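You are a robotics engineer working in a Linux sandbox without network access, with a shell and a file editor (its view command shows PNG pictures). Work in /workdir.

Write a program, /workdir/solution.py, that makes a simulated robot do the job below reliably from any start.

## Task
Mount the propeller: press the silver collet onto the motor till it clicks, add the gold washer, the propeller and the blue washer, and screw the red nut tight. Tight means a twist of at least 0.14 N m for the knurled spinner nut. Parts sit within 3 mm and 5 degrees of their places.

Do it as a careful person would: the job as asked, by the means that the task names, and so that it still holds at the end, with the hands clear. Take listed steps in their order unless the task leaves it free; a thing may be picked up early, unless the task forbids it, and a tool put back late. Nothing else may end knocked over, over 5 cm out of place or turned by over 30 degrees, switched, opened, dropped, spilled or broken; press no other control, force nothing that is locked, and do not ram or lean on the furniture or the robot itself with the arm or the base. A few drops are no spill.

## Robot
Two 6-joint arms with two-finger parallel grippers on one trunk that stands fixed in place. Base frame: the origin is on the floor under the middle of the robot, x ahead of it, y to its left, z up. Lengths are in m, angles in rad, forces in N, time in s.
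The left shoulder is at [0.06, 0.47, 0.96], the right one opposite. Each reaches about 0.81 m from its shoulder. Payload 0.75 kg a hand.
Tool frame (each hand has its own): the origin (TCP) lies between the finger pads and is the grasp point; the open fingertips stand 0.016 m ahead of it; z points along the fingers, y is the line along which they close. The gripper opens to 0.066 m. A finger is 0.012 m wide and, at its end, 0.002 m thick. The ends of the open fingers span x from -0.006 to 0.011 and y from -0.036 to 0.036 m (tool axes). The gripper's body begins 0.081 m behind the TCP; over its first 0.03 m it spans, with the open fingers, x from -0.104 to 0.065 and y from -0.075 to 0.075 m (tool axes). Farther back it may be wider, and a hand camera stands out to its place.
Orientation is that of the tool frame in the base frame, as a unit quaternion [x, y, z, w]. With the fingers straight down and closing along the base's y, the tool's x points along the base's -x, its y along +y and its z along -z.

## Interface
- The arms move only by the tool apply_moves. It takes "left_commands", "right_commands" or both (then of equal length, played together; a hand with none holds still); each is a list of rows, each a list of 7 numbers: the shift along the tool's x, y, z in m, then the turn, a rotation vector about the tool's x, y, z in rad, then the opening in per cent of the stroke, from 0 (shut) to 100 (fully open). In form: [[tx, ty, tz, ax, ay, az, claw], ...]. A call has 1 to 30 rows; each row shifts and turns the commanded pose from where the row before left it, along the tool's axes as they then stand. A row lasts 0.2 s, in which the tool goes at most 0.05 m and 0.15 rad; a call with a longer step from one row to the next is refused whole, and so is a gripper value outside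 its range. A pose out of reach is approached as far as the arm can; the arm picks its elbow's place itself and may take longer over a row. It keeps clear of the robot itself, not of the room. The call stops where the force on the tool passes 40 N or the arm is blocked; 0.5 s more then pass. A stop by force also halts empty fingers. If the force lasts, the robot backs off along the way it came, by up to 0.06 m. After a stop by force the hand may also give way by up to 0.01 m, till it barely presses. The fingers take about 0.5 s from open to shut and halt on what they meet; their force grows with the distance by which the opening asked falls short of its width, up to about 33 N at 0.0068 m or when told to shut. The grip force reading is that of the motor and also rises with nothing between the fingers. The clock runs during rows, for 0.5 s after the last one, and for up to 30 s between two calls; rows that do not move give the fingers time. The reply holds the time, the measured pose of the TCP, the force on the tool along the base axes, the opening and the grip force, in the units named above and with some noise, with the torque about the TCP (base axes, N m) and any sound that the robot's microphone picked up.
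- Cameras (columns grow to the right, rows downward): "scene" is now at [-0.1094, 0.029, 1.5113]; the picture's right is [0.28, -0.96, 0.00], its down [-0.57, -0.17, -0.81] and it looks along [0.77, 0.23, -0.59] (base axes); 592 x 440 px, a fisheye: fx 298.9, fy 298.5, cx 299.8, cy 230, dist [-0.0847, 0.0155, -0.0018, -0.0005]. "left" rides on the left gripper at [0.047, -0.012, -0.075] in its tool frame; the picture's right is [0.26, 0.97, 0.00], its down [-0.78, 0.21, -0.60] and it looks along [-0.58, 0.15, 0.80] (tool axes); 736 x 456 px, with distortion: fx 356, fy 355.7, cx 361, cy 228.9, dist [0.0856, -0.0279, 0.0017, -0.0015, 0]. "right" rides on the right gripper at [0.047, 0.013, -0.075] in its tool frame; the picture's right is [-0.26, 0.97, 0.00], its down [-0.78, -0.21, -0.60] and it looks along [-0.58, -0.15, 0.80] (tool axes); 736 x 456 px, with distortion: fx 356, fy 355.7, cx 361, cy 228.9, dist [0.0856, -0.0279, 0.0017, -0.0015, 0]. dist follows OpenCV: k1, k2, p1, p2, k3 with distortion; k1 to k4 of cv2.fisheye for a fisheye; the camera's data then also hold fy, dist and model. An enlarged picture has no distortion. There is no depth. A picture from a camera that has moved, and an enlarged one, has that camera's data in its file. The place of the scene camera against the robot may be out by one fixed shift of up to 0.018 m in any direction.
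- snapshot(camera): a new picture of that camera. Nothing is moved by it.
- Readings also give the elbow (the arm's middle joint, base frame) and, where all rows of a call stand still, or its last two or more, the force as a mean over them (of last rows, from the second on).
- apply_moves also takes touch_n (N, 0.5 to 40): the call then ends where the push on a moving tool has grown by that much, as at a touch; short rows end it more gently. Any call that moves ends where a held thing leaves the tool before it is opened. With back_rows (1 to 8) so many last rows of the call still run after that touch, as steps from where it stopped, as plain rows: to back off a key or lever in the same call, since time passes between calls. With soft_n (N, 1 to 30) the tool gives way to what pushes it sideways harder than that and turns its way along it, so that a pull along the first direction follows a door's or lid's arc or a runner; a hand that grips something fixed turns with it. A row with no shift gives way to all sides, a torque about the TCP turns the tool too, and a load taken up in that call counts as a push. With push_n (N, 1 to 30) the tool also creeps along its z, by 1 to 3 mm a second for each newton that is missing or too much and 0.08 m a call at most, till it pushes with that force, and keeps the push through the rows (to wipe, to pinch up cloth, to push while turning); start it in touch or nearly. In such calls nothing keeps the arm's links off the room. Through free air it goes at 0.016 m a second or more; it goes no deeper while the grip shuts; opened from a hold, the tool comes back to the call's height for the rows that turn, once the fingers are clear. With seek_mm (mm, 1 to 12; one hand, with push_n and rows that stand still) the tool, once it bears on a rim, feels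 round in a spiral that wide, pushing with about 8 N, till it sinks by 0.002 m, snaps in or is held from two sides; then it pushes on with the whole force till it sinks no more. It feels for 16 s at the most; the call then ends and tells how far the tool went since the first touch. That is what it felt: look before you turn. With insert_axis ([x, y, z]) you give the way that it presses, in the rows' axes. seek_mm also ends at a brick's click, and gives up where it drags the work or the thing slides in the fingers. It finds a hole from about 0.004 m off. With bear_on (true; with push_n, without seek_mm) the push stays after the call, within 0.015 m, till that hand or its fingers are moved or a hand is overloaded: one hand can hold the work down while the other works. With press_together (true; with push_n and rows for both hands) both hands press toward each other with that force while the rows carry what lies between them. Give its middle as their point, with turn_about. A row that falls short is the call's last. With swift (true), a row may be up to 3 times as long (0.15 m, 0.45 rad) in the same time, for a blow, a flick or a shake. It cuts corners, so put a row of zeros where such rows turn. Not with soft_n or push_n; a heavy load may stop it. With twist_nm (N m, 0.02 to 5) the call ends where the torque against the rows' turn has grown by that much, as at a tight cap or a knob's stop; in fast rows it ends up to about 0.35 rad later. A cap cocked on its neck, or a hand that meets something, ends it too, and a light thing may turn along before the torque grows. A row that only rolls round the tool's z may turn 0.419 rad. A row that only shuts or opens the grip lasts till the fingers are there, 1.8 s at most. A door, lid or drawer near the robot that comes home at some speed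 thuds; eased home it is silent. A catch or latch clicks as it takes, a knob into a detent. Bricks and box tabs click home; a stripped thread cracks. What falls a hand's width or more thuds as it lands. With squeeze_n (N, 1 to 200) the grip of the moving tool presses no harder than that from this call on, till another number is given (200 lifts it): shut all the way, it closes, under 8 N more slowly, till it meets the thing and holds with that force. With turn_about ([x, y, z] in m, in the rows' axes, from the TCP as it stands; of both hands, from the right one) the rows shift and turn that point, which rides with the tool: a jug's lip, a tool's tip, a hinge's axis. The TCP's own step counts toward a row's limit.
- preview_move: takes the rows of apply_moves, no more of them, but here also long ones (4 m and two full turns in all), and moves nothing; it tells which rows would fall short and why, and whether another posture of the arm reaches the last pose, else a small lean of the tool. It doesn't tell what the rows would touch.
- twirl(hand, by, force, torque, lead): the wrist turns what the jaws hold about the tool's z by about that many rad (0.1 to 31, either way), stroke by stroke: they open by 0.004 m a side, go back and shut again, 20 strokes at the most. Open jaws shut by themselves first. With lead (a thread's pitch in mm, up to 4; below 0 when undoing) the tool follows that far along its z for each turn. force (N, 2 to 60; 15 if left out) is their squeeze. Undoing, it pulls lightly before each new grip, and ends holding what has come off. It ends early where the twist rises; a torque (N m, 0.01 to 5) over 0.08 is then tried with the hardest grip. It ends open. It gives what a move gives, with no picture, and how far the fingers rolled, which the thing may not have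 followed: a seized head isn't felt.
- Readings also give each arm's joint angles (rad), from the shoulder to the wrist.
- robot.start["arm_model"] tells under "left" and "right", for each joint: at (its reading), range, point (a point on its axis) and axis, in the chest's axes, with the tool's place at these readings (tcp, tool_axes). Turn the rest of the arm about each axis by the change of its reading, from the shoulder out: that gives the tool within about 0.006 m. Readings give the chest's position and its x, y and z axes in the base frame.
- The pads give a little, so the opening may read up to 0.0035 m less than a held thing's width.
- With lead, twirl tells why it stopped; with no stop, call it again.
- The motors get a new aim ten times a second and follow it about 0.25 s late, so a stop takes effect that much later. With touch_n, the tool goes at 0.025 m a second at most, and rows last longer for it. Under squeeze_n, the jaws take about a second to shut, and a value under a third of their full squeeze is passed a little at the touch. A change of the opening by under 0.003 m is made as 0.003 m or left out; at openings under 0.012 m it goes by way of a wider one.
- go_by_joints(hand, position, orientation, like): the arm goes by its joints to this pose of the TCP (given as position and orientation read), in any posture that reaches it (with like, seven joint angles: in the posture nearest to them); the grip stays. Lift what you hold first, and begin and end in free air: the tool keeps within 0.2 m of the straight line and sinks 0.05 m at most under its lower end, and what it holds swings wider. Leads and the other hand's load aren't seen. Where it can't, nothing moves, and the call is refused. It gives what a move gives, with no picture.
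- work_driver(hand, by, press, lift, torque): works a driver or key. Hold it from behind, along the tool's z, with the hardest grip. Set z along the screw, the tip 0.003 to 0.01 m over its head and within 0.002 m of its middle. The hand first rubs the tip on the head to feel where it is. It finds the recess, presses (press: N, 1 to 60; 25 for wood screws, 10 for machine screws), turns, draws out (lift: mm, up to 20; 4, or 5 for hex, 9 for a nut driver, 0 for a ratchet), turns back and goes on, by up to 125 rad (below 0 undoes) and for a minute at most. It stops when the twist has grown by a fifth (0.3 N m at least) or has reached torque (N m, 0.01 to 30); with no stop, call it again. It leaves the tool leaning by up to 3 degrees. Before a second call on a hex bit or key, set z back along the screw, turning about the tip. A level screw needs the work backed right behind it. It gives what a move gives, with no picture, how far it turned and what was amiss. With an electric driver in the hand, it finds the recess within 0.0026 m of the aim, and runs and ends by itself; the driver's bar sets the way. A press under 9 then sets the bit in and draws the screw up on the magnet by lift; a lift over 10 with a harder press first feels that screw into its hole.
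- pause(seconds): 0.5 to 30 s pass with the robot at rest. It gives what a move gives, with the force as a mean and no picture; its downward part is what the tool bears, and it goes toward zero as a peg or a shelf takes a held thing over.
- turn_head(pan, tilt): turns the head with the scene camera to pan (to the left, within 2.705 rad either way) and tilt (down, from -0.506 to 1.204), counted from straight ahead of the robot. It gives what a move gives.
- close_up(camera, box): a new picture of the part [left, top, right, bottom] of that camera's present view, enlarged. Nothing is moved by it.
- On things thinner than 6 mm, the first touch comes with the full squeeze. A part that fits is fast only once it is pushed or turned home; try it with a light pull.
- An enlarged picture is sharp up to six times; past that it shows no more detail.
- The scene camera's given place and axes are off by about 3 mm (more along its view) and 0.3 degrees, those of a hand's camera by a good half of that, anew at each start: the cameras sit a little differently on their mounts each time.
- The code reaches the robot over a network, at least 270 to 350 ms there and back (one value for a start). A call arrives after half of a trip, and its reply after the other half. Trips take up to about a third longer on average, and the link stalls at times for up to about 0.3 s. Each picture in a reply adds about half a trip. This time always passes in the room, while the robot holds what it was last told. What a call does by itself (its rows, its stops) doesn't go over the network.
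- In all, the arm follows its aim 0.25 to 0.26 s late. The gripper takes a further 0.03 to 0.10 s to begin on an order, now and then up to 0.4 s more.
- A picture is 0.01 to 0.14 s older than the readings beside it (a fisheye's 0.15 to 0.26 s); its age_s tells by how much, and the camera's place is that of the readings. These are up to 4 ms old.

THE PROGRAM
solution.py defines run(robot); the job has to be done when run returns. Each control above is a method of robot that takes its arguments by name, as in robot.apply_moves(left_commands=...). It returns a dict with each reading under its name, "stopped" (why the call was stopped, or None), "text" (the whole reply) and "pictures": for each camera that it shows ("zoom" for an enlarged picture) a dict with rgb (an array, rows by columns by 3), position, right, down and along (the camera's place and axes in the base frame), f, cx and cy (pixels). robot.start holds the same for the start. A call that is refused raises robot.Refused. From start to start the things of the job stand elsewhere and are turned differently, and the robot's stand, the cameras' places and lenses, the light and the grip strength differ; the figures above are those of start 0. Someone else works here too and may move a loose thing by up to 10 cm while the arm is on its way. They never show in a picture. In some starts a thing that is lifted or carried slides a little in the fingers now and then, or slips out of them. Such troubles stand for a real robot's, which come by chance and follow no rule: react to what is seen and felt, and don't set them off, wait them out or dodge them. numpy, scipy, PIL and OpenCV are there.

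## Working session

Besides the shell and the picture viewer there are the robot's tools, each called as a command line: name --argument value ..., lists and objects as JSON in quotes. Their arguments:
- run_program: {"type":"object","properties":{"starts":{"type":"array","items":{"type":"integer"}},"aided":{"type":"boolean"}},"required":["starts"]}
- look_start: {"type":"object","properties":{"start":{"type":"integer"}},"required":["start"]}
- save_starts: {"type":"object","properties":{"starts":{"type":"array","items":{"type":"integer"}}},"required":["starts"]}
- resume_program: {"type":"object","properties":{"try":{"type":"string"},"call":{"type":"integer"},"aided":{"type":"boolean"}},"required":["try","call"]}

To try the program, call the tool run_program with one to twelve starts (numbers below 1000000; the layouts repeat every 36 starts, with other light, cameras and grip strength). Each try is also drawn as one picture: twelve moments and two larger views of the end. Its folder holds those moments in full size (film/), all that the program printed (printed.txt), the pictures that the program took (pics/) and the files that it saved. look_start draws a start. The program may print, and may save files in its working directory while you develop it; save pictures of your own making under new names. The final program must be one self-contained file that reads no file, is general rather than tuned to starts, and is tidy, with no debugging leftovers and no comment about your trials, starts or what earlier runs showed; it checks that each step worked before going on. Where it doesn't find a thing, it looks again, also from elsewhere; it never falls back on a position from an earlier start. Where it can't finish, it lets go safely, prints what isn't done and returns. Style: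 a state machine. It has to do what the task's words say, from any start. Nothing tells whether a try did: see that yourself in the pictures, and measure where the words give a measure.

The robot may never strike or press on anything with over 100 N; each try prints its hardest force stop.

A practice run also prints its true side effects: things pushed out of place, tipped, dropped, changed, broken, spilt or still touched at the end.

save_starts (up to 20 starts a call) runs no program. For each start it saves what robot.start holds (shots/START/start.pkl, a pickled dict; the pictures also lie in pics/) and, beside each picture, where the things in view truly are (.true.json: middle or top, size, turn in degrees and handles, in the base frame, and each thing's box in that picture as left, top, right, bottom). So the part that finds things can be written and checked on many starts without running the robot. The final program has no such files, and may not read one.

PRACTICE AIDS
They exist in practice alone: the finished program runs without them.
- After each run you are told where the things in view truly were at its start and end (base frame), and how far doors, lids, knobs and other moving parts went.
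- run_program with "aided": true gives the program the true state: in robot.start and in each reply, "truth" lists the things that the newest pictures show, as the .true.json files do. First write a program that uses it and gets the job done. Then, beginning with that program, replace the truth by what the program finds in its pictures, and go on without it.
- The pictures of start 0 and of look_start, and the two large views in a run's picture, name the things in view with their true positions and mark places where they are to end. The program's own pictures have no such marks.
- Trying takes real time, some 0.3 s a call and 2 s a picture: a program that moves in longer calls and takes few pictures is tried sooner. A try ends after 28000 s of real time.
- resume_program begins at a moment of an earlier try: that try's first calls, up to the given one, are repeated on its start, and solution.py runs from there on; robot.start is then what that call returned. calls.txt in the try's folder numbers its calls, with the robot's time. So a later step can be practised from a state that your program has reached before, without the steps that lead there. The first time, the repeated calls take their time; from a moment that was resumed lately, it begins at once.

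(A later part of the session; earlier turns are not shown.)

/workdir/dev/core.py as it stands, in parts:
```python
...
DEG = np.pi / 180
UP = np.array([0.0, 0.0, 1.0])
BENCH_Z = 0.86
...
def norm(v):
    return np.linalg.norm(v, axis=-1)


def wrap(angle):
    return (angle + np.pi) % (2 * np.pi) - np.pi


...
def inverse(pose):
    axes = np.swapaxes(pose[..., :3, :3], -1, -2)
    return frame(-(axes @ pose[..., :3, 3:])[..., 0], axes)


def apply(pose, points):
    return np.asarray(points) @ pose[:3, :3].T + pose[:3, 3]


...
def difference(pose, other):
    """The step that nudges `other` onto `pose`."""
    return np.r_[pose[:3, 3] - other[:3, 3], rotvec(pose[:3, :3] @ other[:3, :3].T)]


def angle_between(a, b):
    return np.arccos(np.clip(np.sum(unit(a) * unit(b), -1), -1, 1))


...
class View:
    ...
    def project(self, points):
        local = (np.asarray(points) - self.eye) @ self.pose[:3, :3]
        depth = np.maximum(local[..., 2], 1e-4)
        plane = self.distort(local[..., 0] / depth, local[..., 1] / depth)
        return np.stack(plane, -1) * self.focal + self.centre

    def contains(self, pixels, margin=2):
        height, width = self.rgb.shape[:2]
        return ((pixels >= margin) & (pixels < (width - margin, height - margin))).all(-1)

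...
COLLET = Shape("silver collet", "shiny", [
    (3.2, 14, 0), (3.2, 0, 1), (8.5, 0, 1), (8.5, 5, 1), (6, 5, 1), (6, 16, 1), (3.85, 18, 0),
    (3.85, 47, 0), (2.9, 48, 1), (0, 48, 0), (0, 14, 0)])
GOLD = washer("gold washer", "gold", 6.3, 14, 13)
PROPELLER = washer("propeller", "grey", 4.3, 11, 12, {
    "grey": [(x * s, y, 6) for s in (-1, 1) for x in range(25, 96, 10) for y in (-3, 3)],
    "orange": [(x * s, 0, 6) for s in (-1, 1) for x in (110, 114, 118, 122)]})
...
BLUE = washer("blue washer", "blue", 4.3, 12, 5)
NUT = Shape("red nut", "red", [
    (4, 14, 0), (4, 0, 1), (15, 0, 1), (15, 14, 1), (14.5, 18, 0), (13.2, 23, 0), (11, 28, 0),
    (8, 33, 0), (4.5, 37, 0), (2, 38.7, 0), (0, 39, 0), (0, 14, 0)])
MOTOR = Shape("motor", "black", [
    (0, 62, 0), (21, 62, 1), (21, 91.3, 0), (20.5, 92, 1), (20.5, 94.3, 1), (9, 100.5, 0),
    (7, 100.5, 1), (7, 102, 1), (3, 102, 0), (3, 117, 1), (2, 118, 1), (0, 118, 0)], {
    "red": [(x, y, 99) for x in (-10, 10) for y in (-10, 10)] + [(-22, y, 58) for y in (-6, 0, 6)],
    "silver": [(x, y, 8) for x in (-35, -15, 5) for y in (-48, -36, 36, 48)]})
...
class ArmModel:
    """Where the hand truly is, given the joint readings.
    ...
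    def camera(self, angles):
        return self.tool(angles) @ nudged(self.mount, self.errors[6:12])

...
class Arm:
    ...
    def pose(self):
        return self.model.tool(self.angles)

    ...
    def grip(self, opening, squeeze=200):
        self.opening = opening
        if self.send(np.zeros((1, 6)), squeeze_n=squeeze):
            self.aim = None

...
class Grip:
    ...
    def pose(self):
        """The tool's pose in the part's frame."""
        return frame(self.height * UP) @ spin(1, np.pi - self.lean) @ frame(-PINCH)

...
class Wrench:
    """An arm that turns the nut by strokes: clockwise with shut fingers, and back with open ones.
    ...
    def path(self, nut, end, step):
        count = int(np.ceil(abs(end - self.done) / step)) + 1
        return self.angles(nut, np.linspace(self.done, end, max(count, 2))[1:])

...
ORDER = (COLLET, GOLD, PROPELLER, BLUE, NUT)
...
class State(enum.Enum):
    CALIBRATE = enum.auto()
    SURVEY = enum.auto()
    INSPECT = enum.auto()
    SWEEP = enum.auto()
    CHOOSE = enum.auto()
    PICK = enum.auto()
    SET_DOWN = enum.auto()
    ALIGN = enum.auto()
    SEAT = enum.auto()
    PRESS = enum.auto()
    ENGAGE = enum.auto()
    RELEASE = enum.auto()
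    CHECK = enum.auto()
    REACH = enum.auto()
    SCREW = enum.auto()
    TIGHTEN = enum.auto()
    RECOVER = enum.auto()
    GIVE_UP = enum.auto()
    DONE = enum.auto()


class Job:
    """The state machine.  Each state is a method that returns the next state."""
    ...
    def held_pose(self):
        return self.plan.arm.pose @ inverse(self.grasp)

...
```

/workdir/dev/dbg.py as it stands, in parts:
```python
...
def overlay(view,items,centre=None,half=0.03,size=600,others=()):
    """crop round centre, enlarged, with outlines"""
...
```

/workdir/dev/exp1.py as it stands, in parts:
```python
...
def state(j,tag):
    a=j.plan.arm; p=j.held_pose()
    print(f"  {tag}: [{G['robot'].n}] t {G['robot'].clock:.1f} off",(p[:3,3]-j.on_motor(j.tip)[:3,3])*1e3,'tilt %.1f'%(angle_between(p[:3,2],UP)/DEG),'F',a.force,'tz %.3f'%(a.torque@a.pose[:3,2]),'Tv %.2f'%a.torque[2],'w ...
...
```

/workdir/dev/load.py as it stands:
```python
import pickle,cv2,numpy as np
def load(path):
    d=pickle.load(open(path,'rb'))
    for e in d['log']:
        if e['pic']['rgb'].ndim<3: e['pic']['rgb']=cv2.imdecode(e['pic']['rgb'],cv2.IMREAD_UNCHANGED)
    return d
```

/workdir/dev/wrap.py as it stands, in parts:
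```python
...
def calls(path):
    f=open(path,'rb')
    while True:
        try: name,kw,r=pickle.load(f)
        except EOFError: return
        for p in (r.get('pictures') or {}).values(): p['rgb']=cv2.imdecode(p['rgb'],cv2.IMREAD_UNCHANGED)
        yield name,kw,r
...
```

```bash
cd /workdir/src; cat 50_kinematics.py 60_eyes.py 65_room.py; cat ../build.py ../dev/dbg.py ../sheet.py; ls ../dev
```

```text
# ---------------------------------------------------------------- kinematics and calibration

UPPER_ARM, FOREARM, HAND_LENGTH = 0.3059, 0.3, 0.1997
JOINT_LOW = np.array([-2.9, -1.5, 0.22, -2.9, 0.25, -2.95])
JOINT_HIGH = np.array([2.9, 1.35, 2.6, 2.9, 1.98, 2.95])


def links(shoulder, angles):
    """Elbow and wrist positions and the tool's pose for (a stack of) joint angles."""
    a = np.moveaxis(angles, -1, 0)
    elbow = frame(shoulder) @ spin(2, a[0]) @ spin(1, a[1]) @ frame(UPPER_ARM * UP)
    wrist = elbow @ spin(1, a[2]) @ frame(FOREARM * UP)
    tool = wrist @ spin(2, a[3]) @ spin(1, a[4]) @ spin(2, a[5]) @ frame(HAND_LENGTH * UP)
    return elbow[..., :3, 3], wrist[..., :3, 3], tool


def forward(shoulder, angles):
    return links(shoulder, angles)[2]


def solve(shoulder, tool):
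    """Joint angles, elbow up, for (a stack of) tool poses; a straight elbow if out of reach."""
    x, y, z = np.moveaxis(tool[..., :3, 3] - HAND_LENGTH * tool[..., :3, 2] - shoulder, -1, 0)
    cosine = (x * x + y * y + z * z - UPPER_ARM ** 2 - FOREARM ** 2) / (2 * UPPER_ARM * FOREARM)
    waist, elbow = np.arctan2(y, x), np.arccos(np.clip(cosine, -1, 1))
    pitch = (np.arctan2(np.hypot(x, y), z)
             - np.arctan2(FOREARM * np.sin(elbow), UPPER_ARM + FOREARM * np.cos(elbow)))
    w = spin(1, -pitch - elbow) @ spin(2, -waist) @ tool
    return np.stack([waist, pitch, elbow, np.arctan2(w[..., 1, 2], w[..., 0, 2]),
                     np.arccos(np.clip(w[..., 2, 2], -1, 1)),
                     np.arctan2(w[..., 2, 1], -w[..., 2, 0])], -1)


def slack(angles):
    """How far the joints are from the nearest end of their working range."""
    return np.minimum(angles - JOINT_LOW, JOINT_HIGH - angles).min(-1)


class ArmModel:
    """Where the hand truly is, given the joint readings.

    Its errors are six joint offsets, a shift and turn of the camera on its mount and a shift
    of the shoulder.  What the newest picture still shows beyond these is kept as `rest`.
    """

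    PRIOR = np.r_[[1.5 * DEG] * 3, [3.5 * DEG] * 3, [1.2 * MM] * 3, [0.2 * DEG] * 3, [0.7 * MM] * 3]
    LOOSE = np.r_[PRIOR[:12], [4 * MM] * 3]
    NOISE = np.r_[[0.3 * MM] * 3, [0.08 * DEG] * 3]

    def __init__(self, shoulder, mount):
        self.shoulder, self.mount = shoulder, mount
        self.errors, self.rest = np.zeros(15), np.zeros(6)
        self.sightings = []

    def camera_with(self, errors, angles):
        tool = forward(self.shoulder + errors[12:], angles + errors[:6])
        return tool @ nudged(self.mount, errors[6:12])

    def tool(self, angles):
        tool = forward(self.shoulder + self.errors[12:], angles + self.errors[:6])
        return frame(tool[..., :3, 3] + self.rest[:3], rot(self.rest[3:]) @ tool[..., :3, :3])

    def camera(self, angles):
        return self.tool(angles) @ nudged(self.mount, self.errors[6:12])

    def angles(self, tool):
        """The joint readings at which the hand is truly at this pose."""
        tool = frame(tool[..., :3, 3] - self.rest[:3], rot(-self.rest[3:]) @ tool[..., :3, :3])
        return solve(self.shoulder + self.errors[12:], tool) - self.errors[:6]

    def room(self, angles):
        """The joints' slack, as read and in truth."""
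        return np.minimum(slack(angles), (angles + self.errors[:6] - JOINT_LOW)[..., [2, 4]].min(-1))

    def learn(self, angles, camera):
        """Take in one more sighting of the camera's true pose."""
        self.sightings.append((angles, camera))
        readings, seen = (np.array(column) for column in zip(*self.sightings[-40:]))

        def misfit(scaled):
            cameras = self.camera_with(scaled * self.LOOSE, readings)
            turns = rotvec(cameras[:, :3, :3] @ np.swapaxes(seen[:, :3, :3], 1, 2))
            gaps = np.c_[cameras[:, :3, 3] - seen[:, :3, 3], turns]
            return np.r_[(gaps / self.NOISE).ravel(), scaled]

        self.errors = least_squares(misfit, self.errors / self.LOOSE, loss="soft_l1",
                                    f_scale=2, max_nfev=12).x * self.LOOSE
        self.rest = np.zeros(6)
        tool = camera @ inverse(nudged(self.mount, self.errors[6:12]))
        self.rest = difference(tool, self.tool(angles))


HEAD_PRIOR = np.r_[[10 * MM] * 3, [0.3 * DEG] * 3]


def calibrate(head, models, shots):
    """Solve for the head camera's error and the arms' errors together.

    Each shot is (model, joint readings, located pose, rays of the hand camera, the same spots
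    as rays of the head camera).  Gives the head camera's correction and each shot's pose.
    """
    shots = [(m, q, pose, a[::len(a) // 60 + 1], b[::len(a) // 60 + 1]) for m, q, pose, a, b in shots]
    first = 6 + 15 * len(models)

    def unpack(x):
        errors = x[6:first].reshape(-1, 15) * ArmModel.PRIOR
        poses = [nudged(shot[2], step * ArmModel.NOISE) for shot, step in zip(shots, x[first:].reshape(-1, 6))]
        return x[:6] * HEAD_PRIOR, errors, poses

    def misfit(x):
        correction, errors, poses = unpack(x)
        true_head, terms = nudged(head, correction), [x[:first]]
        for (model, angles, _, own, theirs), pose in zip(shots, poses):
            terms.append((on_bench(pose, own) - on_bench(true_head, theirs)).ravel() / (0.25 * MM))
            expected = model.camera_with(errors[models.index(model)], angles)
            terms.append(difference(pose, expected) / ArmModel.NOISE)
        return np.concatenate(terms)

    result = least_squares(misfit, np.zeros(first + 6 * len(shots)), method="lm", max_nfev=600)
    correction, errors, poses = unpack(result.x)
    for model, own in zip(models, errors):
        model.errors = own
    return correction, poses


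# ---------------------------------------------------------------- looking

class Eyes:
    """Takes pictures and gives them their true camera poses."""

    TILE = 98

    def __init__(self, robot):
        self.robot = robot
        robot.turn_head(pan=0.1, tilt=0.85)
        robot.pause(seconds=0.5)
        self.woods, self.corrections = {}, {"scene": np.eye(4)}
        self.wide = self.snapshot("scene")
        self.map = None

    def snapshot(self, camera):
        view = View.of(self.robot.snapshot(camera=camera)["pictures"][camera])
        view.wood = view.find_wood()
        if view.wood is None:
            view.wood = self.woods.get(camera, TYPICAL_WOOD)
        self.woods[camera] = view.wood
        return view

    def close_up(self, camera, wide, centre, size):
        size = np.array(size, float)
        low = np.clip(centre - size / 2, 0, np.array(wide.rgb.shape[1::-1]) - size)
        reply = self.robot.close_up(camera=camera, box=[*low.tolist(), *(low + size).tolist()])
        view = View.of(reply["pictures"]["zoom"])
        view.pose, view.wood = self.corrections[camera] @ view.pose, self.woods[camera]
        return view

    def survey(self):
        """Map the bench anew with the head camera."""
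        pixels = self.wide.project(grid([0.22, 0.45, 0.72], [-0.45, 0.05, 0.58], [BENCH_Z]))
        low, high = pixels.min(0) + self.TILE / 2, pixels.max(0) - self.TILE / 2
        centres = grid(np.linspace(low[0], high[0], 4), np.linspace(low[1], high[1], 2))
        tiles = [self.close_up("scene", self.wide, c, (self.TILE, self.TILE)) for c in centres]
        woods = [w for w in (tile.find_wood() for tile in tiles) if w is not None]
        if woods:
            self.woods["scene"] = np.median(woods, 0)
        for tile in tiles:
            tile.wood = self.woods["scene"]
        self.map = BenchMap(tiles)

    def correct_head(self, step):
        self.corrections["scene"] = nudged(self.map.camera, step) @ inverse(self.map.camera)
        for view in (self.wide, *self.map.tiles):
            view.pose = self.corrections["scene"] @ view.pose
        self.map = BenchMap(self.map.tiles)

    def from_head(self, point, arm=None):
        """An enlarged picture of the point; the given arm's hand may be in the way."""
        view = self.close_up("scene", self.wide, self.wide.project(point), (self.TILE, self.TILE))
        view.hand = arm and (arm.pose, arm.width)
        return view

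    def around_hand(self, arm):
        """A picture of the hand camera.  If it shows enough bench, the arm's model learns from it."""
        view = self.snapshot(arm.side)
        read = view.pose
        arm.angles = solve(arm.shoulder, read @ inverse(arm.model.mount))
        view.pose = arm.model.camera(arm.angles)
        view.placed = bool(self.map.place(view, False) or self.map.place(view, True))
        if view.placed:
            arm.model.learn(arm.angles, view.pose)
        self.corrections[arm.side] = view.pose @ inverse(read)
        view.hand = (arm.pose, arm.width)
        return view

    def from_hand(self, arm, point, breadth=0.11):
        """An enlarged picture of the point, about so wide there."""
        wide = self.around_hand(arm)
        size = np.clip(breadth / wide.pixel_size(point), 150, 600)
        view = self.close_up(arm.side, wide, wide.project(point), (size, 0.62 * size))
        view.hand, view.placed = wide.hand, wide.placed
        return view


# ---------------------------------------------------------------- what is in the way

def box(low, high, step):
    """Points on the top and the sides of a box whose corners are given in mm."""
    points = grid(*(np.linspace(a, b, int((b - a) / step) + 2) for a, b in zip(low, high)))
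    return points[(points == high).any(1) | (points[:, :2] == low[:2]).any(1)] * MM


STAND = np.vstack([
    box((-42, -55, 8), (42, 55, 9), 7), box((-20, -20, 12), (20, 20, 60), 6),
    box((20, -20, 12), (38, 20, 50), 7), box((-6, -33, 12), (6, -22, 85), 6),
    box((-3, -41, 74), (3, -33, 80), 6), MOTOR.surface(6 * MM)[0],
    *(box((x - 8, y - 8, 49), (x + 8, y + 8, 56), 8) for x in (-22, 22) for y in (-22, 22))])
PEGS = grid([-27, 27], [-27, 27])
BLOCK = np.vstack([box((-52, -52, 9), (52, 52, 10), 7),
                   *(box((x - 3, y - 3, 12), (x + 3, y + 3, 25), 6) for x, y in PEGS)])
BLADES = np.array([(side * x, y * half, 6 + side * y * rise)
                   for x, half, rise in zip(range(16, 128, 5), np.interp(range(16, 128, 5), (16, 60, 126), (5, 12, 4)),
                                            np.interp(range(16, 128, 5), (16, 60, 126), (3, 4, 1)))
                   for side in (-1, 1) for y in (-1, 0, 1)]) * MM
# Further back on the bench stand other things: from so far behind the motor, up to so high.
CLUTTER = ((0.13, 0.04), (0.2, 0.1), (0.28, 0.3))


def bulk(shape):
    """Points all over a part."""
    return np.vstack([shape.skin[0], BLADES]) if shape is PROPELLER else shape.skin[0]


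def find_block(top, washer):
    """The peg block's pose, given that this washer sits on one of its pegs; else None."""
    poses = (frame((*washer[:2, 3], BENCH_Z)) @ spin(2, np.arange(0, 360, 2) * DEG)
             @ frame((*PEGS[0] * MM, 0)))
    edge = box((-1000, -1000, 0), (1000, 1000, 0), 200)
    edge = edge[np.abs(edge).max(1) == 1]
    dark = np.maximum(top.colour("grey"), top.colour("black"))
    inside, outside = ([look_up(top, dark, apply(pose, edge * half + 10 * MM * UP), np.zeros((1, 3))).mean()
                        for pose in poses] for half in (48 * MM, 60 * MM))
    scores = np.subtract(inside, outside)
    return poses[scores.argmax()] if scores.max() > 0.3 else None


class Room:
    """The things on the bench as points, and how well a hand keeps clear of them."""

    BODY_MARGIN = 5 * MM

    def __init__(self, motor, block, things):
        clouds = [apply(motor, STAND), *(apply(pose, bulk(shape)) for shape, pose in things)]
        if block is not None:
            clouds.append(apply(block, BLOCK))
        self.points, self.motor = np.vstack(clouds), motor[:3, 3]

    def above_bench(self, tools, opening):
        """How far the hand, at each of these poses, stays above the bench and its clutter."""
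        axes, origins = tools[..., :3, :3], tools[..., :3, 3:]
        tips = (axes @ (FINGERTIPS * (1, opening, 1)).T + origins)[..., 2, :] - BENCH_Z
        x, _, z = np.moveaxis(axes @ BODY_CORNERS.T + origins, -2, 0)
        body = z - BENCH_Z
        for behind, height in CLUTTER:
            body = np.minimum(body, np.maximum(self.motor[0] + behind - x, z - BENCH_Z - height))
        return np.minimum(tips.min(-1), body.min(-1) - self.BODY_MARGIN)

    def clearance(self, arm, angles, shut, opened, load=None):
        """The least gap round the arm, and round the points that it carries, at each posture."""
        tools = arm.model.tool(angles)
        elbows, wrists, _ = links(arm.shoulder, angles + arm.model.errors[:6])
        gaps = self.above_bench(tools, opened)
        for k, (tool, elbow, wrist) in enumerate(zip(tools, elbows, wrists)):
            local = in_frames(tool, self.points)
            high = self.points[self.points[:, 2] > min(wrist[2], elbow[2]) - 0.1] - wrist
            along = np.clip(high @ (elbow - wrist) / FOREARM ** 2, 0, 1)
            gaps[k] = min(gaps[k], finger_gap(local, shut, opened).min(),
                          body_gap(local).min() - self.BODY_MARGIN,
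                          norm(high - along[:, None] * (elbow - wrist)).min(initial=1) - 0.055)
            if load is not None:
                gaps[k] = min(gaps[k], cdist(local[::2], load).min(), apply(tool, load)[:, 2].min() - BENCH_Z)
        return gaps

    def route(self, arm, goal, load=None):
        """Waypoints to the goal, with the arm raised on the way as far as is needed."""
        ends = np.array([arm.angles, goal])
        width = max(arm.width, arm.opening)
        wanted = np.minimum(self.clearance(arm, ends, 0, width, load) - 2 * MM, 30 * MM)
        best = (-np.inf, None)
        for rise in (0.0, 0.12, 0.24, 0.36, 0.5, 0.65):
            heights = forward(arm.shoulder, ends)[:, 2, 3]
            rises = np.maximum(rise - (heights - heights.min()) / 0.5, 0)
            raised = ends - rises[:, None] * np.eye(6)[1]
            count = 2 * arm.rows_for(*raised, 1.0) + 2
            gaps = self.clearance(arm, np.linspace(*raised, count), 0, width, load)
            needed = np.minimum(30 * MM, np.minimum(wanted[0] + 0.1 * np.linspace(0, 1, count) + rises[0],
                                                    wanted[1] + 0.1 * np.linspace(1, 0, count) + rises[1]))
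            waypoints = [*raised[rises > 0.01], goal]
            if (gaps >= needed).all():
                return waypoints
            best = max(best, (gaps.min(), waypoints), key=lambda entry: entry[0])
        return best[1]
import glob,sys
src=''.join(open(f).read() for f in sorted(glob.glob('/workdir/src/*.py')))
open('/workdir/dev/core.py','w').write(src)
if len(sys.argv)>1: open('/workdir/solution.py','w').write(src)
import sys; sys.path.insert(0,'/workdir/dev'); sys.path.insert(0,'/workdir')
import pickle, time, core
from core import *
from sheet import sheet
np.set_printoptions(precision=4,suppress=True,linewidth=160)
def overlay(view,items,centre=None,half=0.03,size=600,others=()):
    """crop round centre, enlarged, with outlines"""
    if centre is None: centre=apply(items[0][1],items[0][0].middle)
    c=view.project(centre); r=half/view.pixel_size(centre); s=size/(2*r)
    M=np.array([[s,0,size/2-s*c[0]],[0,s,size/2-s*c[1]]])
    im=cv2.warpAffine(np.ascontiguousarray(view.rgb[...,::-1]),M,(size,size),flags=cv2.INTER_CUBIC)
    im=(255*(im/255.)**0.8).astype(np.uint8)
    cols=[(0,255,0),(255,255,0),(255,0,255),(0,255,255),(255,255,255)]
    for k,(sh,po) in enumerate(items):
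        P,N=seen_outline(view,sh,po,1.2*MM,others)
        for u in view.project(P)@M[:,:2].T+M[:,2]:
            if np.abs(u).max()<5000: cv2.circle(im,(int(u[0]*16),int(u[1]*16)),14,cols[k%5],-1,cv2.LINE_AA,4)
    return im
def conv(o):
    return View(o.rgb,frame(o.p,o.R),o.f,o.c,o.model,o.k)
def lying(yaw,tilt=90*DEG): return spin(2,yaw)@spin(1,tilt)
import sys,cv2,numpy as np
def sheet(files,out,cols=3,scale=1.0,labels=None):
    ims=[cv2.imread(f) if isinstance(f,str) else f for f in files]
    h=max(i.shape[0] for i in ims); w=max(i.shape[1] for i in ims)
    h=int(h*scale);w=int(w*scale)
    rows=(len(ims)+cols-1)//cols
    S=np.zeros((rows*h,cols*w,3),np.uint8)
    for k,i in enumerate(ims):
        i=cv2.resize(i,None,fx=scale,fy=scale,interpolation=cv2.INTER_AREA if scale<1 else cv2.INTER_CUBIC)[:h,:w].copy()
        lab=labels[k] if labels else (files[k][-40:] if isinstance(files[k],str) else str(k))
        cv2.putText(i,lab,(3,13),0,0.45,(0,255,255),1)
        S[(k//cols)*h:(k//cols)*h+i.shape[0],(k%cols)*w:(k%cols)*w+i.shape[1]]=i
    cv2.imwrite(out,S)
if __name__=='__main__':
    sheet(sys.argv[4:],sys.argv[1],int(sys.argv[2]),float(sys.argv[3]))
__pycache__
base.py
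cam.py
core.py
dbg.py
exp1.py
geo.pkl
geo2.pkl
load.py
prep0.pkl
prep1.pkl
prep10.pkl
prep11.pkl
prep2.pkl
prep3.pkl
prep4.pkl
prep5.pkl
prep6.pkl
prep7.pkl
prep8.pkl
prep9.pkl
reg.py
rig.py
src_bak1
survey_probe.py
t1.py
t10.py
t11.py
t12.py
t13.py
t14.py
t15.py
t16.py
t17.py
t18.py
t19.py
t2.py
t20.py
t21.py
t22.py
t23.py
t24.py
t25.py
t26.py
t27.py
t28.py
t3.py
t4.py
t5.py
t6.py
t7.py
t8.py
t9.py
wrap.py
```

```bash
cd /workdir; cat dev/t22.py; cat solution.py; ls runs; ls runs/015_start0 | head -30; grep -l "prep" dev/*.py; python3 - <<'E'
import sys; sys.path.insert(0,'dev')
import wrap
for i,(n,kw,r) in enumerate(wrap.calls('runs/015_start0/calls.pkl')):
    if i<2 or n=='twirl': print(i,n,{k:(v if k not in('pictures','truth') else '...') for k,v in r.items()})
    if i>3: break
E
```

```text
from dbg import *
from load import load
class R: pass
def fake(s):
    d=load(f'/workdir/runs/007_start{s}/log.pkl'); r=R(); r.start=d['start']
    B,views,truth=pickle.load(open(f'/workdir/dev/prep{s}.pkl','rb'))
    for v in views+B.tiles+[B.top]: v.hand=None; v.placed=True
    j=Job.__new__(Job); j.robot=r; j.arms=[Arm(r,h) for h in('left','right')]
    for a in j.arms: a.angles=a.home.copy()
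    j.eyes=R(); j.eyes.map=B; j.eyes.wide=B.tiles[0]; j.block=None; j.loose={}; j.leads={}; j.mounted={}
    spots = grid(np.arange(0.26, 0.62, 2 * MM), np.arange(-0.32, 0.45, 2 * MM))
    j.motor=max([fit(B.tiles, MOTOR, pose, leeway((2, 2, 0.01), 0)) for pose in search(B.top, MOTOR, spots, 2)],key=lambda f:f.score).pose
    return j,views,truth
if __name__=='__main__':
  for s in map(int,sys.argv[1:]):
    j,views,truth=fake(s); t=time.time(); j.take_stock(); print(s,'motor',j.motor[:2,3],'search',round(time.time()-t,1),[len(l) for l in j.leads.values()])
    for sh,n in zip(ORDER,('collet','drive washer','propeller','prop washer','knurled spinner nut')):
        d=[norm((apply(p,sh.middle)-truth[n]['centre'])[:2]) for p,_ in j.leads[sh]]
        k=int(np.argmin(d)); p=j.leads[sh][k][0]; j.leads[sh]=[]
        f=fit(j.eyes.map.tiles+views,sh,shifted(p,unit(j.eyes.wide.eye-p[:3,3])*1.25*(truth[n]['centre'][2]-apply(p,sh.middle)[2])),leeway(2,6))
        j.loose[sh]=levelled(f.pose)
        if k or d[k]>0.015: print('   lead',sh.name,k,round(d[k]*1e3))
    j.block=find_block(j.eyes.map.top,j.loose[BLUE])
    t=time.time(); a,q=viewpoint(j.arms,j.room(COLLET),j.loose[COLLET][:3,3],j.eyes.wide.eye); w=j.room().route(a,q); print('   view',a.side,q.round(2),len(w),round(time.time()-t,1))
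    while j.wanted:
        t=time.time(); j.choose(); p=j.plan
        if not p.arm: print('   NO PLAN',j.part.name); break
        print(f"   {j.part.name:14s} cost {p.cost:.1f} {p.arm.side} h {p.grip.height*1e3:.1f} lean {p.grip.lean/DEG:.0f}",'' if p.relay is None else ('relay',p.relay[:3,3].round(3),p.relay[:3,2].round(2)),'t',round(time.time()-t,1))
        if p.relay is not None: j.loose[j.part]=levelled(p.relay); j.n=getattr(j,'n',0)+1
        else: del j.loose[j.part]; j.mounted[j.part]=j.on_motor(SEATS[j.part])
        if getattr(j,'n',0)>4: break
import sys; sys.path.insert(0,'/workdir/dev')
import rig, exp1
def run(robot):
    t=robot.start.get('truth'); t=t['things'] if isinstance(t,dict) else t
    nut=[x for x in t if x['name']=='knurled spinner nut']
    rig.launch(robot, exp1.screw if nut and nut[0]['centre'][2]>0.95 else exp1.blue)
002_start1
004_start0
005_start0
005_start1
006_start0
006_start108
006_start36
006_start72
007_start0
007_start1
007_start10
007_start11
007_start2
007_start3
007_start4
007_start5
007_start6
007_start7
007_start8
007_start9
008_start0
009_start0
010_start0
011_start36
012_start0
012_start5
012_start8
013_start0
014_start0
015_start0
calls.pkl
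calls.txt
f001_screw_red.jpg
f002_screw_red.jpg
f003_screw_red.jpg
f004_screw_red.jpg
f005_screw_red.jpg
film
film.png
out.txt
pics
printed.txt
solution.py
dev/t14.py
dev/t16.py
dev/t17.py
dev/t18.py
dev/t21.py
dev/t22.py
0 start {'stopped': None, 'text': '5.48 times; it has an f, cx and cy of its own', 'clock': 777.1, 'left_position': [0.2466, 0.5763, 1.1221], 'left_orientation': [-0.003, 1.0, 0.005, 0.008], 'left_ft_force': [-0.5, 0.2, 0.0], 'left_wrist_torque': [0.0, 0.03, -0.01], 'left_gripper_width': 0.0659, 'left_finger_force': 0.2, 'left_joint angles': [-0.517, -0.464, 0.0, 1.81, -0.002, 1.778, -0.513], 'left_elbow': [-0.0111, 0.4299, 1.2548], 'right_position': [0.503, 0.0468, 1.0167], 'right_orientation': [0.647, 0.626, 0.306, -0.311], 'right_ft_force': [9.8, 7.2, 0.4], 'right_wrist_torque': [-0.09, 0.01, 0.06], 'right_gripper_width': 0.0292, 'right_finger_force': 32.8, 'right_joint angles': [0.684, 0.906, 0.0, 0.524, 0.724, 1.148, 2.176], 'right_elbow': [0.2709, -0.2979, 1.0979], 'chest position': [-0.0, 0.0, 0.96], 'chest axes': [[1.0, 0.0, 0.0], [0.0, 1.0, 0.0], [0.0, 0.0, 1.0]], 'head pan, tilt': [0.099, 0.85], '5.48 times; it has an f, cx and cy of its own': '', 'truth': '...', 'pictures': '...', 'arm_model': {'left': {'at': [0.86324, 0.05882, 0.0, 1.25524, 0.00192, 1.84254, 0.86132], 'range': [[-3.05433, 3.05433], [-1.81514, 1.22173], [0.0, 0.0], [0.03491, 3.10669], [-3.05433, 3.05433], [-1.8326, 2.19911], [-3.05433, 3.05433]], 'point': [[0.06, 0.47, -0.048], [0.06, 0.47, 0.0], [0.06, 0.47, 0.0], [0.1101, 0.4114, 0.296], [0.2358, 0.2644, 0.3467], [0.2987, 0.1909, 0.3721], [0.2975, 0.1919, 0.2674]], 'axis': [[0.0, 0.0, -1.0], [0.76, 0.6499, 0.0], [0.0, 0.0, 0.0], [0.76, 0.6499, 0.0], [-0.6286, 0.7351, -0.2539], [0.7603, 0.6495, -0.0018], [0.0112, -0.0102, 0.9999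]], 'slides': [False, False, False, False, False, False, False], 'tcp': [0.2965, 0.1929, 0.1724], 'tool_axes': [[-0.9999, 0.0017, 0.0104], [0.0018, 0.9999, 0.0102], [-0.0104, 0.0102, -0.9999]]}, 'right': {'at': [1.07076, 0.52412, 0.0, 0.55624, 0.00052, 2.07781, 1.06657], 'range': [[-3.05433, 3.05433], [-1.81514, 1.22173], [0.0, 0.0], [0.03491, 3.10669], [-3.05433, 3.05433], [-1.8326, 2.19911], [-3.05433, 3.05433]], 'point': [[0.06, -0.47, -0.0481], [0.06, -0.47, 0.0], [0.06, -0.47, 0.0], [0.1567, -0.293, 0.2299], [0.2413, -0.1381, 0.3241], [0.2836, -0.0607, 0.3712], [0.2827, -0.0622, 0.2664]], 'axis': [[0.0, 0.0, 1.0], [-0.8776, 0.4794, 0.0], [0.0, 0.0, 0.0], [-0.8776, 0.4794, 0.0], [0.4229, 0.7742, 0.4709], [-0.8777, 0.4792, 0.0005], [-0.0085, -0.0145, -0.9999]], 'slides': [False, False, False, False, False, False, False], 'tcp': [0.282, -0.0636, 0.1715], 'tool_axes': [[-1.0, -0.0037, 0.0077], [-0.0038, 0.9999, -0.0145], [-0.0077, -0.0145, -0.9999]]}}}
1 apply_moves {'stopped': None, 'text': "clock: 779.2\nleft_position: [0.2466, 0.5763, 1.1222]\nleft_orientation: [-0.003, 1.0, 0.005, 0.008]\nleft_ft_force: [-0.2, 0.5, -0.1]\nleft_wrist_torque: [-0.04, -0.01, -0.02]\nleft_gripper_width: 0.0659\nleft_finger_force: 0.0\nleft_joint angles: [-0.517, -0.464, 0.0, 1.81, -0.002, 1.778, -0.513]\nleft_elbow: [-0.0111, 0.4299, 1.2548]\nright_position: [0.5023, 0.0479, 1.015]\nright_orientation: [0.645, 0.624, 0.308, -0.315]\nright_ft_force: [7.9, 6.0, -1.1]\nright_wrist_torque: [-0.05, 0.01, 0.05]\nright_gripper_width: 0.0292\nright_finger_force: 32.7\nright_joint angles: [0.684, 0.897, 0.0, 0.553, 0.742, 1.131, 2.159]\nright_elbow: [0.27, -0.298, 1.101]\nright joints allow a turn about the tool's z of: [0.873, -5.061]\nchest position: [-0.0, 0.0, 0.96]\nchest axes: [[1.0, 0.0, 0.0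], [0.0, 1.0, 0.0], [0.0, 0.0, 1.0]]\nhead pan, tilt: [0.099, 0.85]", 'clock': 779.2, 'left_position': [0.2466, 0.5763, 1.1222], 'left_orientation': [-0.003, 1.0, 0.005, 0.008], 'left_ft_force': [-0.2, 0.5, -0.1], 'left_wrist_torque': [-0.04, -0.01, -0.02], 'left_gripper_width': 0.0659, 'left_finger_force': 0.0, 'left_joint angles': [-0.517, -0.464, 0.0, 1.81, -0.002, 1.778, -0.513], 'left_elbow': [-0.0111, 0.4299, 1.2548], 'right_position': [0.5023, 0.0479, 1.015], 'right_orientation': [0.645, 0.624, 0.308, -0.315], 'right_ft_force': [7.9, 6.0, -1.1], 'right_wrist_torque': [-0.05, 0.01, 0.05], 'right_gripper_width': 0.0292, 'right_finger_force': 32.7, 'right_joint angles': [0.684, 0.897, 0.0, 0.553, 0.742, 1.131, 2.159], 'right_elbow': [0.27, -0.298, 1.101], "right joints allow a turn about the tool's z of": [0.873, -5.061], 'chest position': [-0.0, 0.0, 0.96], 'chest axes': [[1.0, 0.0, 0.0], [0.0, 1.0, 0.0], [0.0, 0.0, 1.0]], 'head pan, tilt': [0.099, 0.85], 'truth': '...', 'pictures': '...'}
```

```bash
cd /workdir; cat > dev/rig.py <<'E'
"""dev instrumentation: traces, overlays, checkpoints"""
import os; os.environ['OMP_NUM_THREADS']=os.environ['OPENBLAS_NUM_THREADS']='1'
import sys; sys.path.insert(0,'/workdir/dev'); sys.path.insert(0,'/workdir')
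import core, pickle, time, copyreg, io, resource, wrap as W
from core import *
from dbg import overlay
np.set_printoptions(precision=1,suppress=True,linewidth=200)
S6=np.array([1e3]*3+[57.3]*3)
NAMES={'collet':COLLET,'drive washer':GOLD,'propeller':PROPELLER,'prop washer':BLUE,'knurled spinner nut':NUT}
SH={s.name:s for s in (*ORDER,MOTOR)}
G={'robot':None,'job':None,'k':0,'depth':0,'pics':True,'truth':{}}
class P(pickle.Pickler):
    def persistent_id(s,o):
        if isinstance(o,Shape): return o.name
        if o is G['robot']: return 'robot'
    def reducer_override(s,o):
        if isinstance(o,View): o.maps={}
        return NotImplemented
class U(pickle.Unpickler):
    def persistent_load(s,i): return G['robot'] if i=='robot' else SH[i]
def restore(path): return U(open(path,'rb')).load()
def desc(shape,pose):
    m=apply(pose,shape.middle); a=pose[:3,2]
    return f"{m[0]*1e3:.1f} {m[1]*1e3:.1f} {(m[2]-BENCH_Z)*1e3:.1f} tilt {np.arccos(np.clip(a[2],-1,1))/DEG:.1f}@{np.arctan2(a[1],a[0])/DEG:.0f}"
def tr(shape):
    for n,t in truth(G['robot'].last).items():
        if NAMES.get(n) is shape: c=np.array(t['centre'])*1e3; return f"T[{c[0]:.0f} {c[1]:.0f} {c[2]-860:.0f} t{t.get('tilt')} y{t.get('yaw',t.get('turn'))}]"
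    return ''
def shot(tag,views,shape,poses,others):
    if not G['pics']: return ''
    ims=[overlay(v,[(shape,p) for p in poses],half=0.036,size=360,others=others) for v in views if v.contains(v.project(apply(poses[0],shape.middle)),0)][-2:]
    if ims: G['k']+=1; cv2.imwrite(f"f{G['k']:03d}_{tag}_{shape.name.split()[0]}.jpg",np.hstack(ims)); return f"f{G['k']:03d}"
    return ''
def unplaced(views): return '' if all(getattr(v,'placed',1) for v in views) else 'UNPLACED'
def FT(a): return f"F {np.array(a.reply[a.side+'_ft_force'])} Tq {np.round(a.reply[a.side+'_wrist_torque'],2).tolist()} w {a.width*1e3:.1f}"+(f" HEARD {a.reply['heard']}" if a.reply.get('heard') else '')
def held():
    j=G['job']
    if j is None or j.grasp is None: return ''
    p=j.held_pose(); d=(p-j.motor)[:3,3]*1e3
    return f"| held {d} tilt {np.arccos(np.clip(p[2,2],-1,1))/DEG:.1f}" if norm(d[:2])<30 else ''
def patch():
    fit0,tri0,inf0,ax0=core.fit,core.triangulate,core.in_fingers,core.on_axis
    def fit(views,shape,pose,spread,others=(),**k):
        f=fit0(views,shape,pose,spread,others,**k); who=sys._getframe(1).f_code.co_name
        if who in('pick','take_stock'):
            print(f"   fit[{who}] {shape.name}: {desc(shape,f.pose)} sup {f.support:.2f} col {f.colour:.2f} moved",difference(f.pose,pose)*S6,tr(shape),unplaced(views),shot(who,views,shape,[f.pose],others) if who=='pick' else '')
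        return f
    def tri(first,second,shape,pose,others):
        f=tri0(first,second,shape,pose,others)
        print(f"   tri {shape.name}: {desc(shape,f.pose)} sup {f.support:.2f} col {f.colour:.2f} from {desc(shape,pose)}",tr(shape),unplaced([second]),shot('tri',[*first,second],shape,[f.pose],others))
        return f
    def inf(views,shape,pose,tool,others):
        f=inf0(views,shape,pose,tool,others); d=difference(inverse(tool)@f.pose,inverse(tool)@pose)*S6
        print(f"   in_fingers {shape.name}: {desc(shape,f.pose)} sup {f.support:.2f} col {f.colour:.2f} moved(tool)",d,tr(shape),unplaced(views),shot('held',views,shape,[f.pose],others))
        return f
    def ax(views,shape,seat,rise,others):
        f=ax0(views,shape,seat,rise,others)
        print(f"   on_axis {shape.name}: {desc(shape,f.pose)} sup {f.support:.2f} col {f.colour:.2f} off seat",(f.pose-seat)[:3,3]*1e3,tr(shape),unplaced(views),shot('axis',views,shape,[f.pose],others))
        return f
    core.fit,core.triangulate,core.in_fingers,core.on_axis=fit,tri,inf,ax
    learn0=ArmModel.learn
    def learn(s,q,cam):
        d=difference(cam,s.camera(q))*S6; learn0(s,q,cam); print('   learn surprise',d,'rest',s.rest*S6)
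    ArmModel.learn=learn
    def wrapm(name):
        f=getattr(Arm,name)
        def g(s,*a,**k):
            n=G['robot'].n; c=G['robot'].clock; r=f(s,*a,**k); R=G['robot']
            if name in('glide','settle'): print(f"   [{R.n}] {name} x{R.n-n} left",difference(a[0],s.pose)*S6,FT(s),held())
            elif name=='travel': print(f"   [{R.n}] travel {s.side} via {len(a[0])-1} q",np.round(a[0][-1],2).tolist(),'left',(a[0][-1]-s.angles)/DEG,f'w {s.width*1e3:.1f}',s.reply.get('heard',''))
            elif name=='grip': print(f"   [{R.n}] grip {a[0]*1e3:.0f}",FT(s),'ff',s.reply[s.side+'_finger_force'])
            elif name=='push': print(f"   [{R.n}] push {a[0]}",FT(s),held())
            else: print(f"   [{R.n}] seek {R.clock-c:.0f}s",FT(s),held())
            return r
        setattr(Arm,name,g)
    for n in('glide','settle','travel','grip','push','seek'): wrapm(n)
    t0,b0=Wrench.turn,Wrench.back
    def turn(s,nut,*a,**k):
        r=t0(s,nut,*a,**k); o=(s.arm.pose@inverse(s.grasp)-nut)[:3,3]*1e3
        print(f"   [{G['robot'].n}] turn {s.done/DEG:.0f}/{s.sweep/DEG:.0f} off",o,FT(s.arm),tr(NUT)); return r
    def back(s,nut):
        b0(s,nut); print(f"   [{G['robot'].n}] back err",difference(s.arm.pose,nut@s.grasp)*S6,'droop',s.droop*1e3,FT(s.arm),tr(NUT))
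    Wrench.turn,Wrench.back=turn,back
    step0=Job.step
    def step(s,state):
        r=G['robot']; G['job']=s
        print(f"== {state.name} {s.part.name if s.part else ''} call {r.n} clock {r.clock:.0f} cpu {time.process_time():.0f} rss {resource.getrusage(0).ru_maxrss>>10}")
        if state.name in G.get('save',()): P(open(f'ck_{r.n}_{state.name}.pkl','wb')).dump(s)
        nxt=step0(s,state)
        if state.name=='CHOOSE' and s.plan.arm: p=s.plan; print(f"   plan {s.part.name} cost {p.cost:.1f} {p.arm.side} h {p.grip.height*1e3:.1f} lean {p.grip.lean/DEG:.0f}",'' if p.relay is None else 'relay '+desc(s.part,p.relay))
        if state.name=='CALIBRATE' and s.motor is not None: print('   motor',s.motor[:3,3]*1e3)
        if state.name=='REACH' and s.wrench: w=s.wrench; print(f"   wrench {w.arm.side} sweep {w.sweep/DEG:.0f} lean {angle_between(w.grasp[:3,2],-UP)/DEG:.0f}")
        return nxt
    Job.step=step
def truth(r):
    T=r.get('truth'); T=T['things'] if isinstance(T,dict) else T
    return {t['name']:t for t in T or []}
def launch(robot,main=None,save=()):
    def go(r):
        G['robot']=r; G['save']=save; patch()
        (main or core.run)(r)
        print('END clock',r.clock,'cpu',time.process_time())
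    W.launch(robot,go)
E
ls shots/3 shots/3/pics; python3 - <<'E'
import json,glob
for s in (3,10):
  d=json.load(open(glob.glob(f'/workdir/shots/{s}/pics/*scene.true.json')[0]))
  for t in (d['things'] if isinstance(d,dict) else d): print({k:v for k,v in t.items() if k!='box'})
E
cat tab.py
```

```text
shots/3:
pics
start.pkl

shots/3/pics:
000_left.json
000_left.png
000_left.true.json
000_right.json
000_right.png
000_right.true.json
000_scene.json
000_scene.png
000_scene.true.json
{'name': 'drive washer', 'centre': [0.358, 0.158, 0.867], 'size': [0.028, 0.028, 0.013], 'yaw': 143.0, 'tilt': 0, 'foot_top_z': [0.86, 0.873]}
{'name': 'propeller', 'centre': [0.319, 0.333, 0.866], 'size': [0.254, 0.024, 0.012], 'yaw': -104.0, 'tilt': 0, 'foot_top_z': [0.86, 0.872]}
{'name': 'prop washer', 'centre': [0.344, 0.016, 0.881], 'size': [0.024, 0.024, 0.005], 'yaw': -90.0, 'tilt': 0, 'foot_top_z': [0.879, 0.884]}
{'name': 'collet', 'centre': [0.392, 0.375, 0.866], 'size': [0.017, 0.017, 0.048], 'yaw': -174.0, 'tilt': 96, 'foot_top_z': [0.853, 0.879]}
{'name': 'knurled spinner nut', 'centre': [0.415, 0.097, 0.885], 'size': [0.03, 0.03, 0.039], 'yaw': 51.0, 'tilt': 90, 'foot_top_z': [0.87, 0.9]}
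{'name': 'spare wing rib', 'centre': [0.6, 0.405, 0.862], 'size': [0.176, 0.053, 0.003], 'yaw': -87.0, 'tilt': 0, 'foot_top_z': [0.86, 0.863]}
{'name': 'multimeter lead', 'centre': [0.615, 0.248, 0.868], 'corners': [[0.68, 0.27, 0.9], [0.584, 0.291, 0.862], [0.583, 0.216, 0.862], [0.664, 0.19, 0.864]], 'top_z': 0.9}
{'name': 'drive washer', 'centre': [0.506, -0.02, 0.867], 'size': [0.028, 0.028, 0.013], 'yaw': 52.0, 'tilt': 0, 'foot_top_z': [0.86, 0.873]}
{'name': 'propeller', 'centre': [0.393, 0.361, 0.866], 'size': [0.254, 0.024, 0.012], 'yaw': -117.0, 'tilt': 0, 'foot_top_z': [0.86, 0.872]}
{'name': 'prop washer', 'centre': [0.393, 0.088, 0.881], 'size': [0.024, 0.024, 0.005], 'yaw': -90.0, 'tilt': 0, 'foot_top_z': [0.879, 0.884]}
{'name': 'collet', 'centre': [0.446, 0.208, 0.874], 'size': [0.017, 0.017, 0.048], 'yaw': -90.0, 'tilt': 96, 'foot_top_z': [0.861, 0.887]}
{'name': 'knurled spinner nut', 'centre': [0.312, 0.176, 0.875], 'size': [0.03, 0.03, 0.039], 'yaw': -170.0, 'tilt': 90, 'foot_top_z': [0.86, 0.89]}
{'name': 'peg block', 'centre': [0.42, 0.115, 0.872], 'size': [0.104, 0.104, 0.025], 'yaw': -90.0, 'tilt': 0, 'foot_top_z': [0.86, 0.885]}
{'name': 'transmitter switch', 'centre': [0.629, -0.645, 0.905], 'handles': [[0.628, -0.645, 0.907]], 'moves': 'turns', 'axis': [0.0, 1.0, 0.0], 'pivot': [0.629, -0.645, 0.904], 'now': -12.0, 'shut_open': [-12.0, 12.0]}
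import json,pickle,glob
for s in range(36):
    th={}
    for c in ['scene','left','right']:
        for t in json.load(open(f'shots/{s}/pics/000_{c}.true.json'))['things']: th[t['name']]=t
    d=pickle.load(open(f'shots/{s}/start.pkl','rb'))
    print('---',s,d['left_position'],d['right_position'],d['head pan, tilt'],d['pictures']['scene']['position'])
    for n,t in sorted(th.items()): print('   ',n.ljust(20),*[v for k,v in t.items() if k not in('name','box','size') ], t.get('size') if s<3 else '')
```

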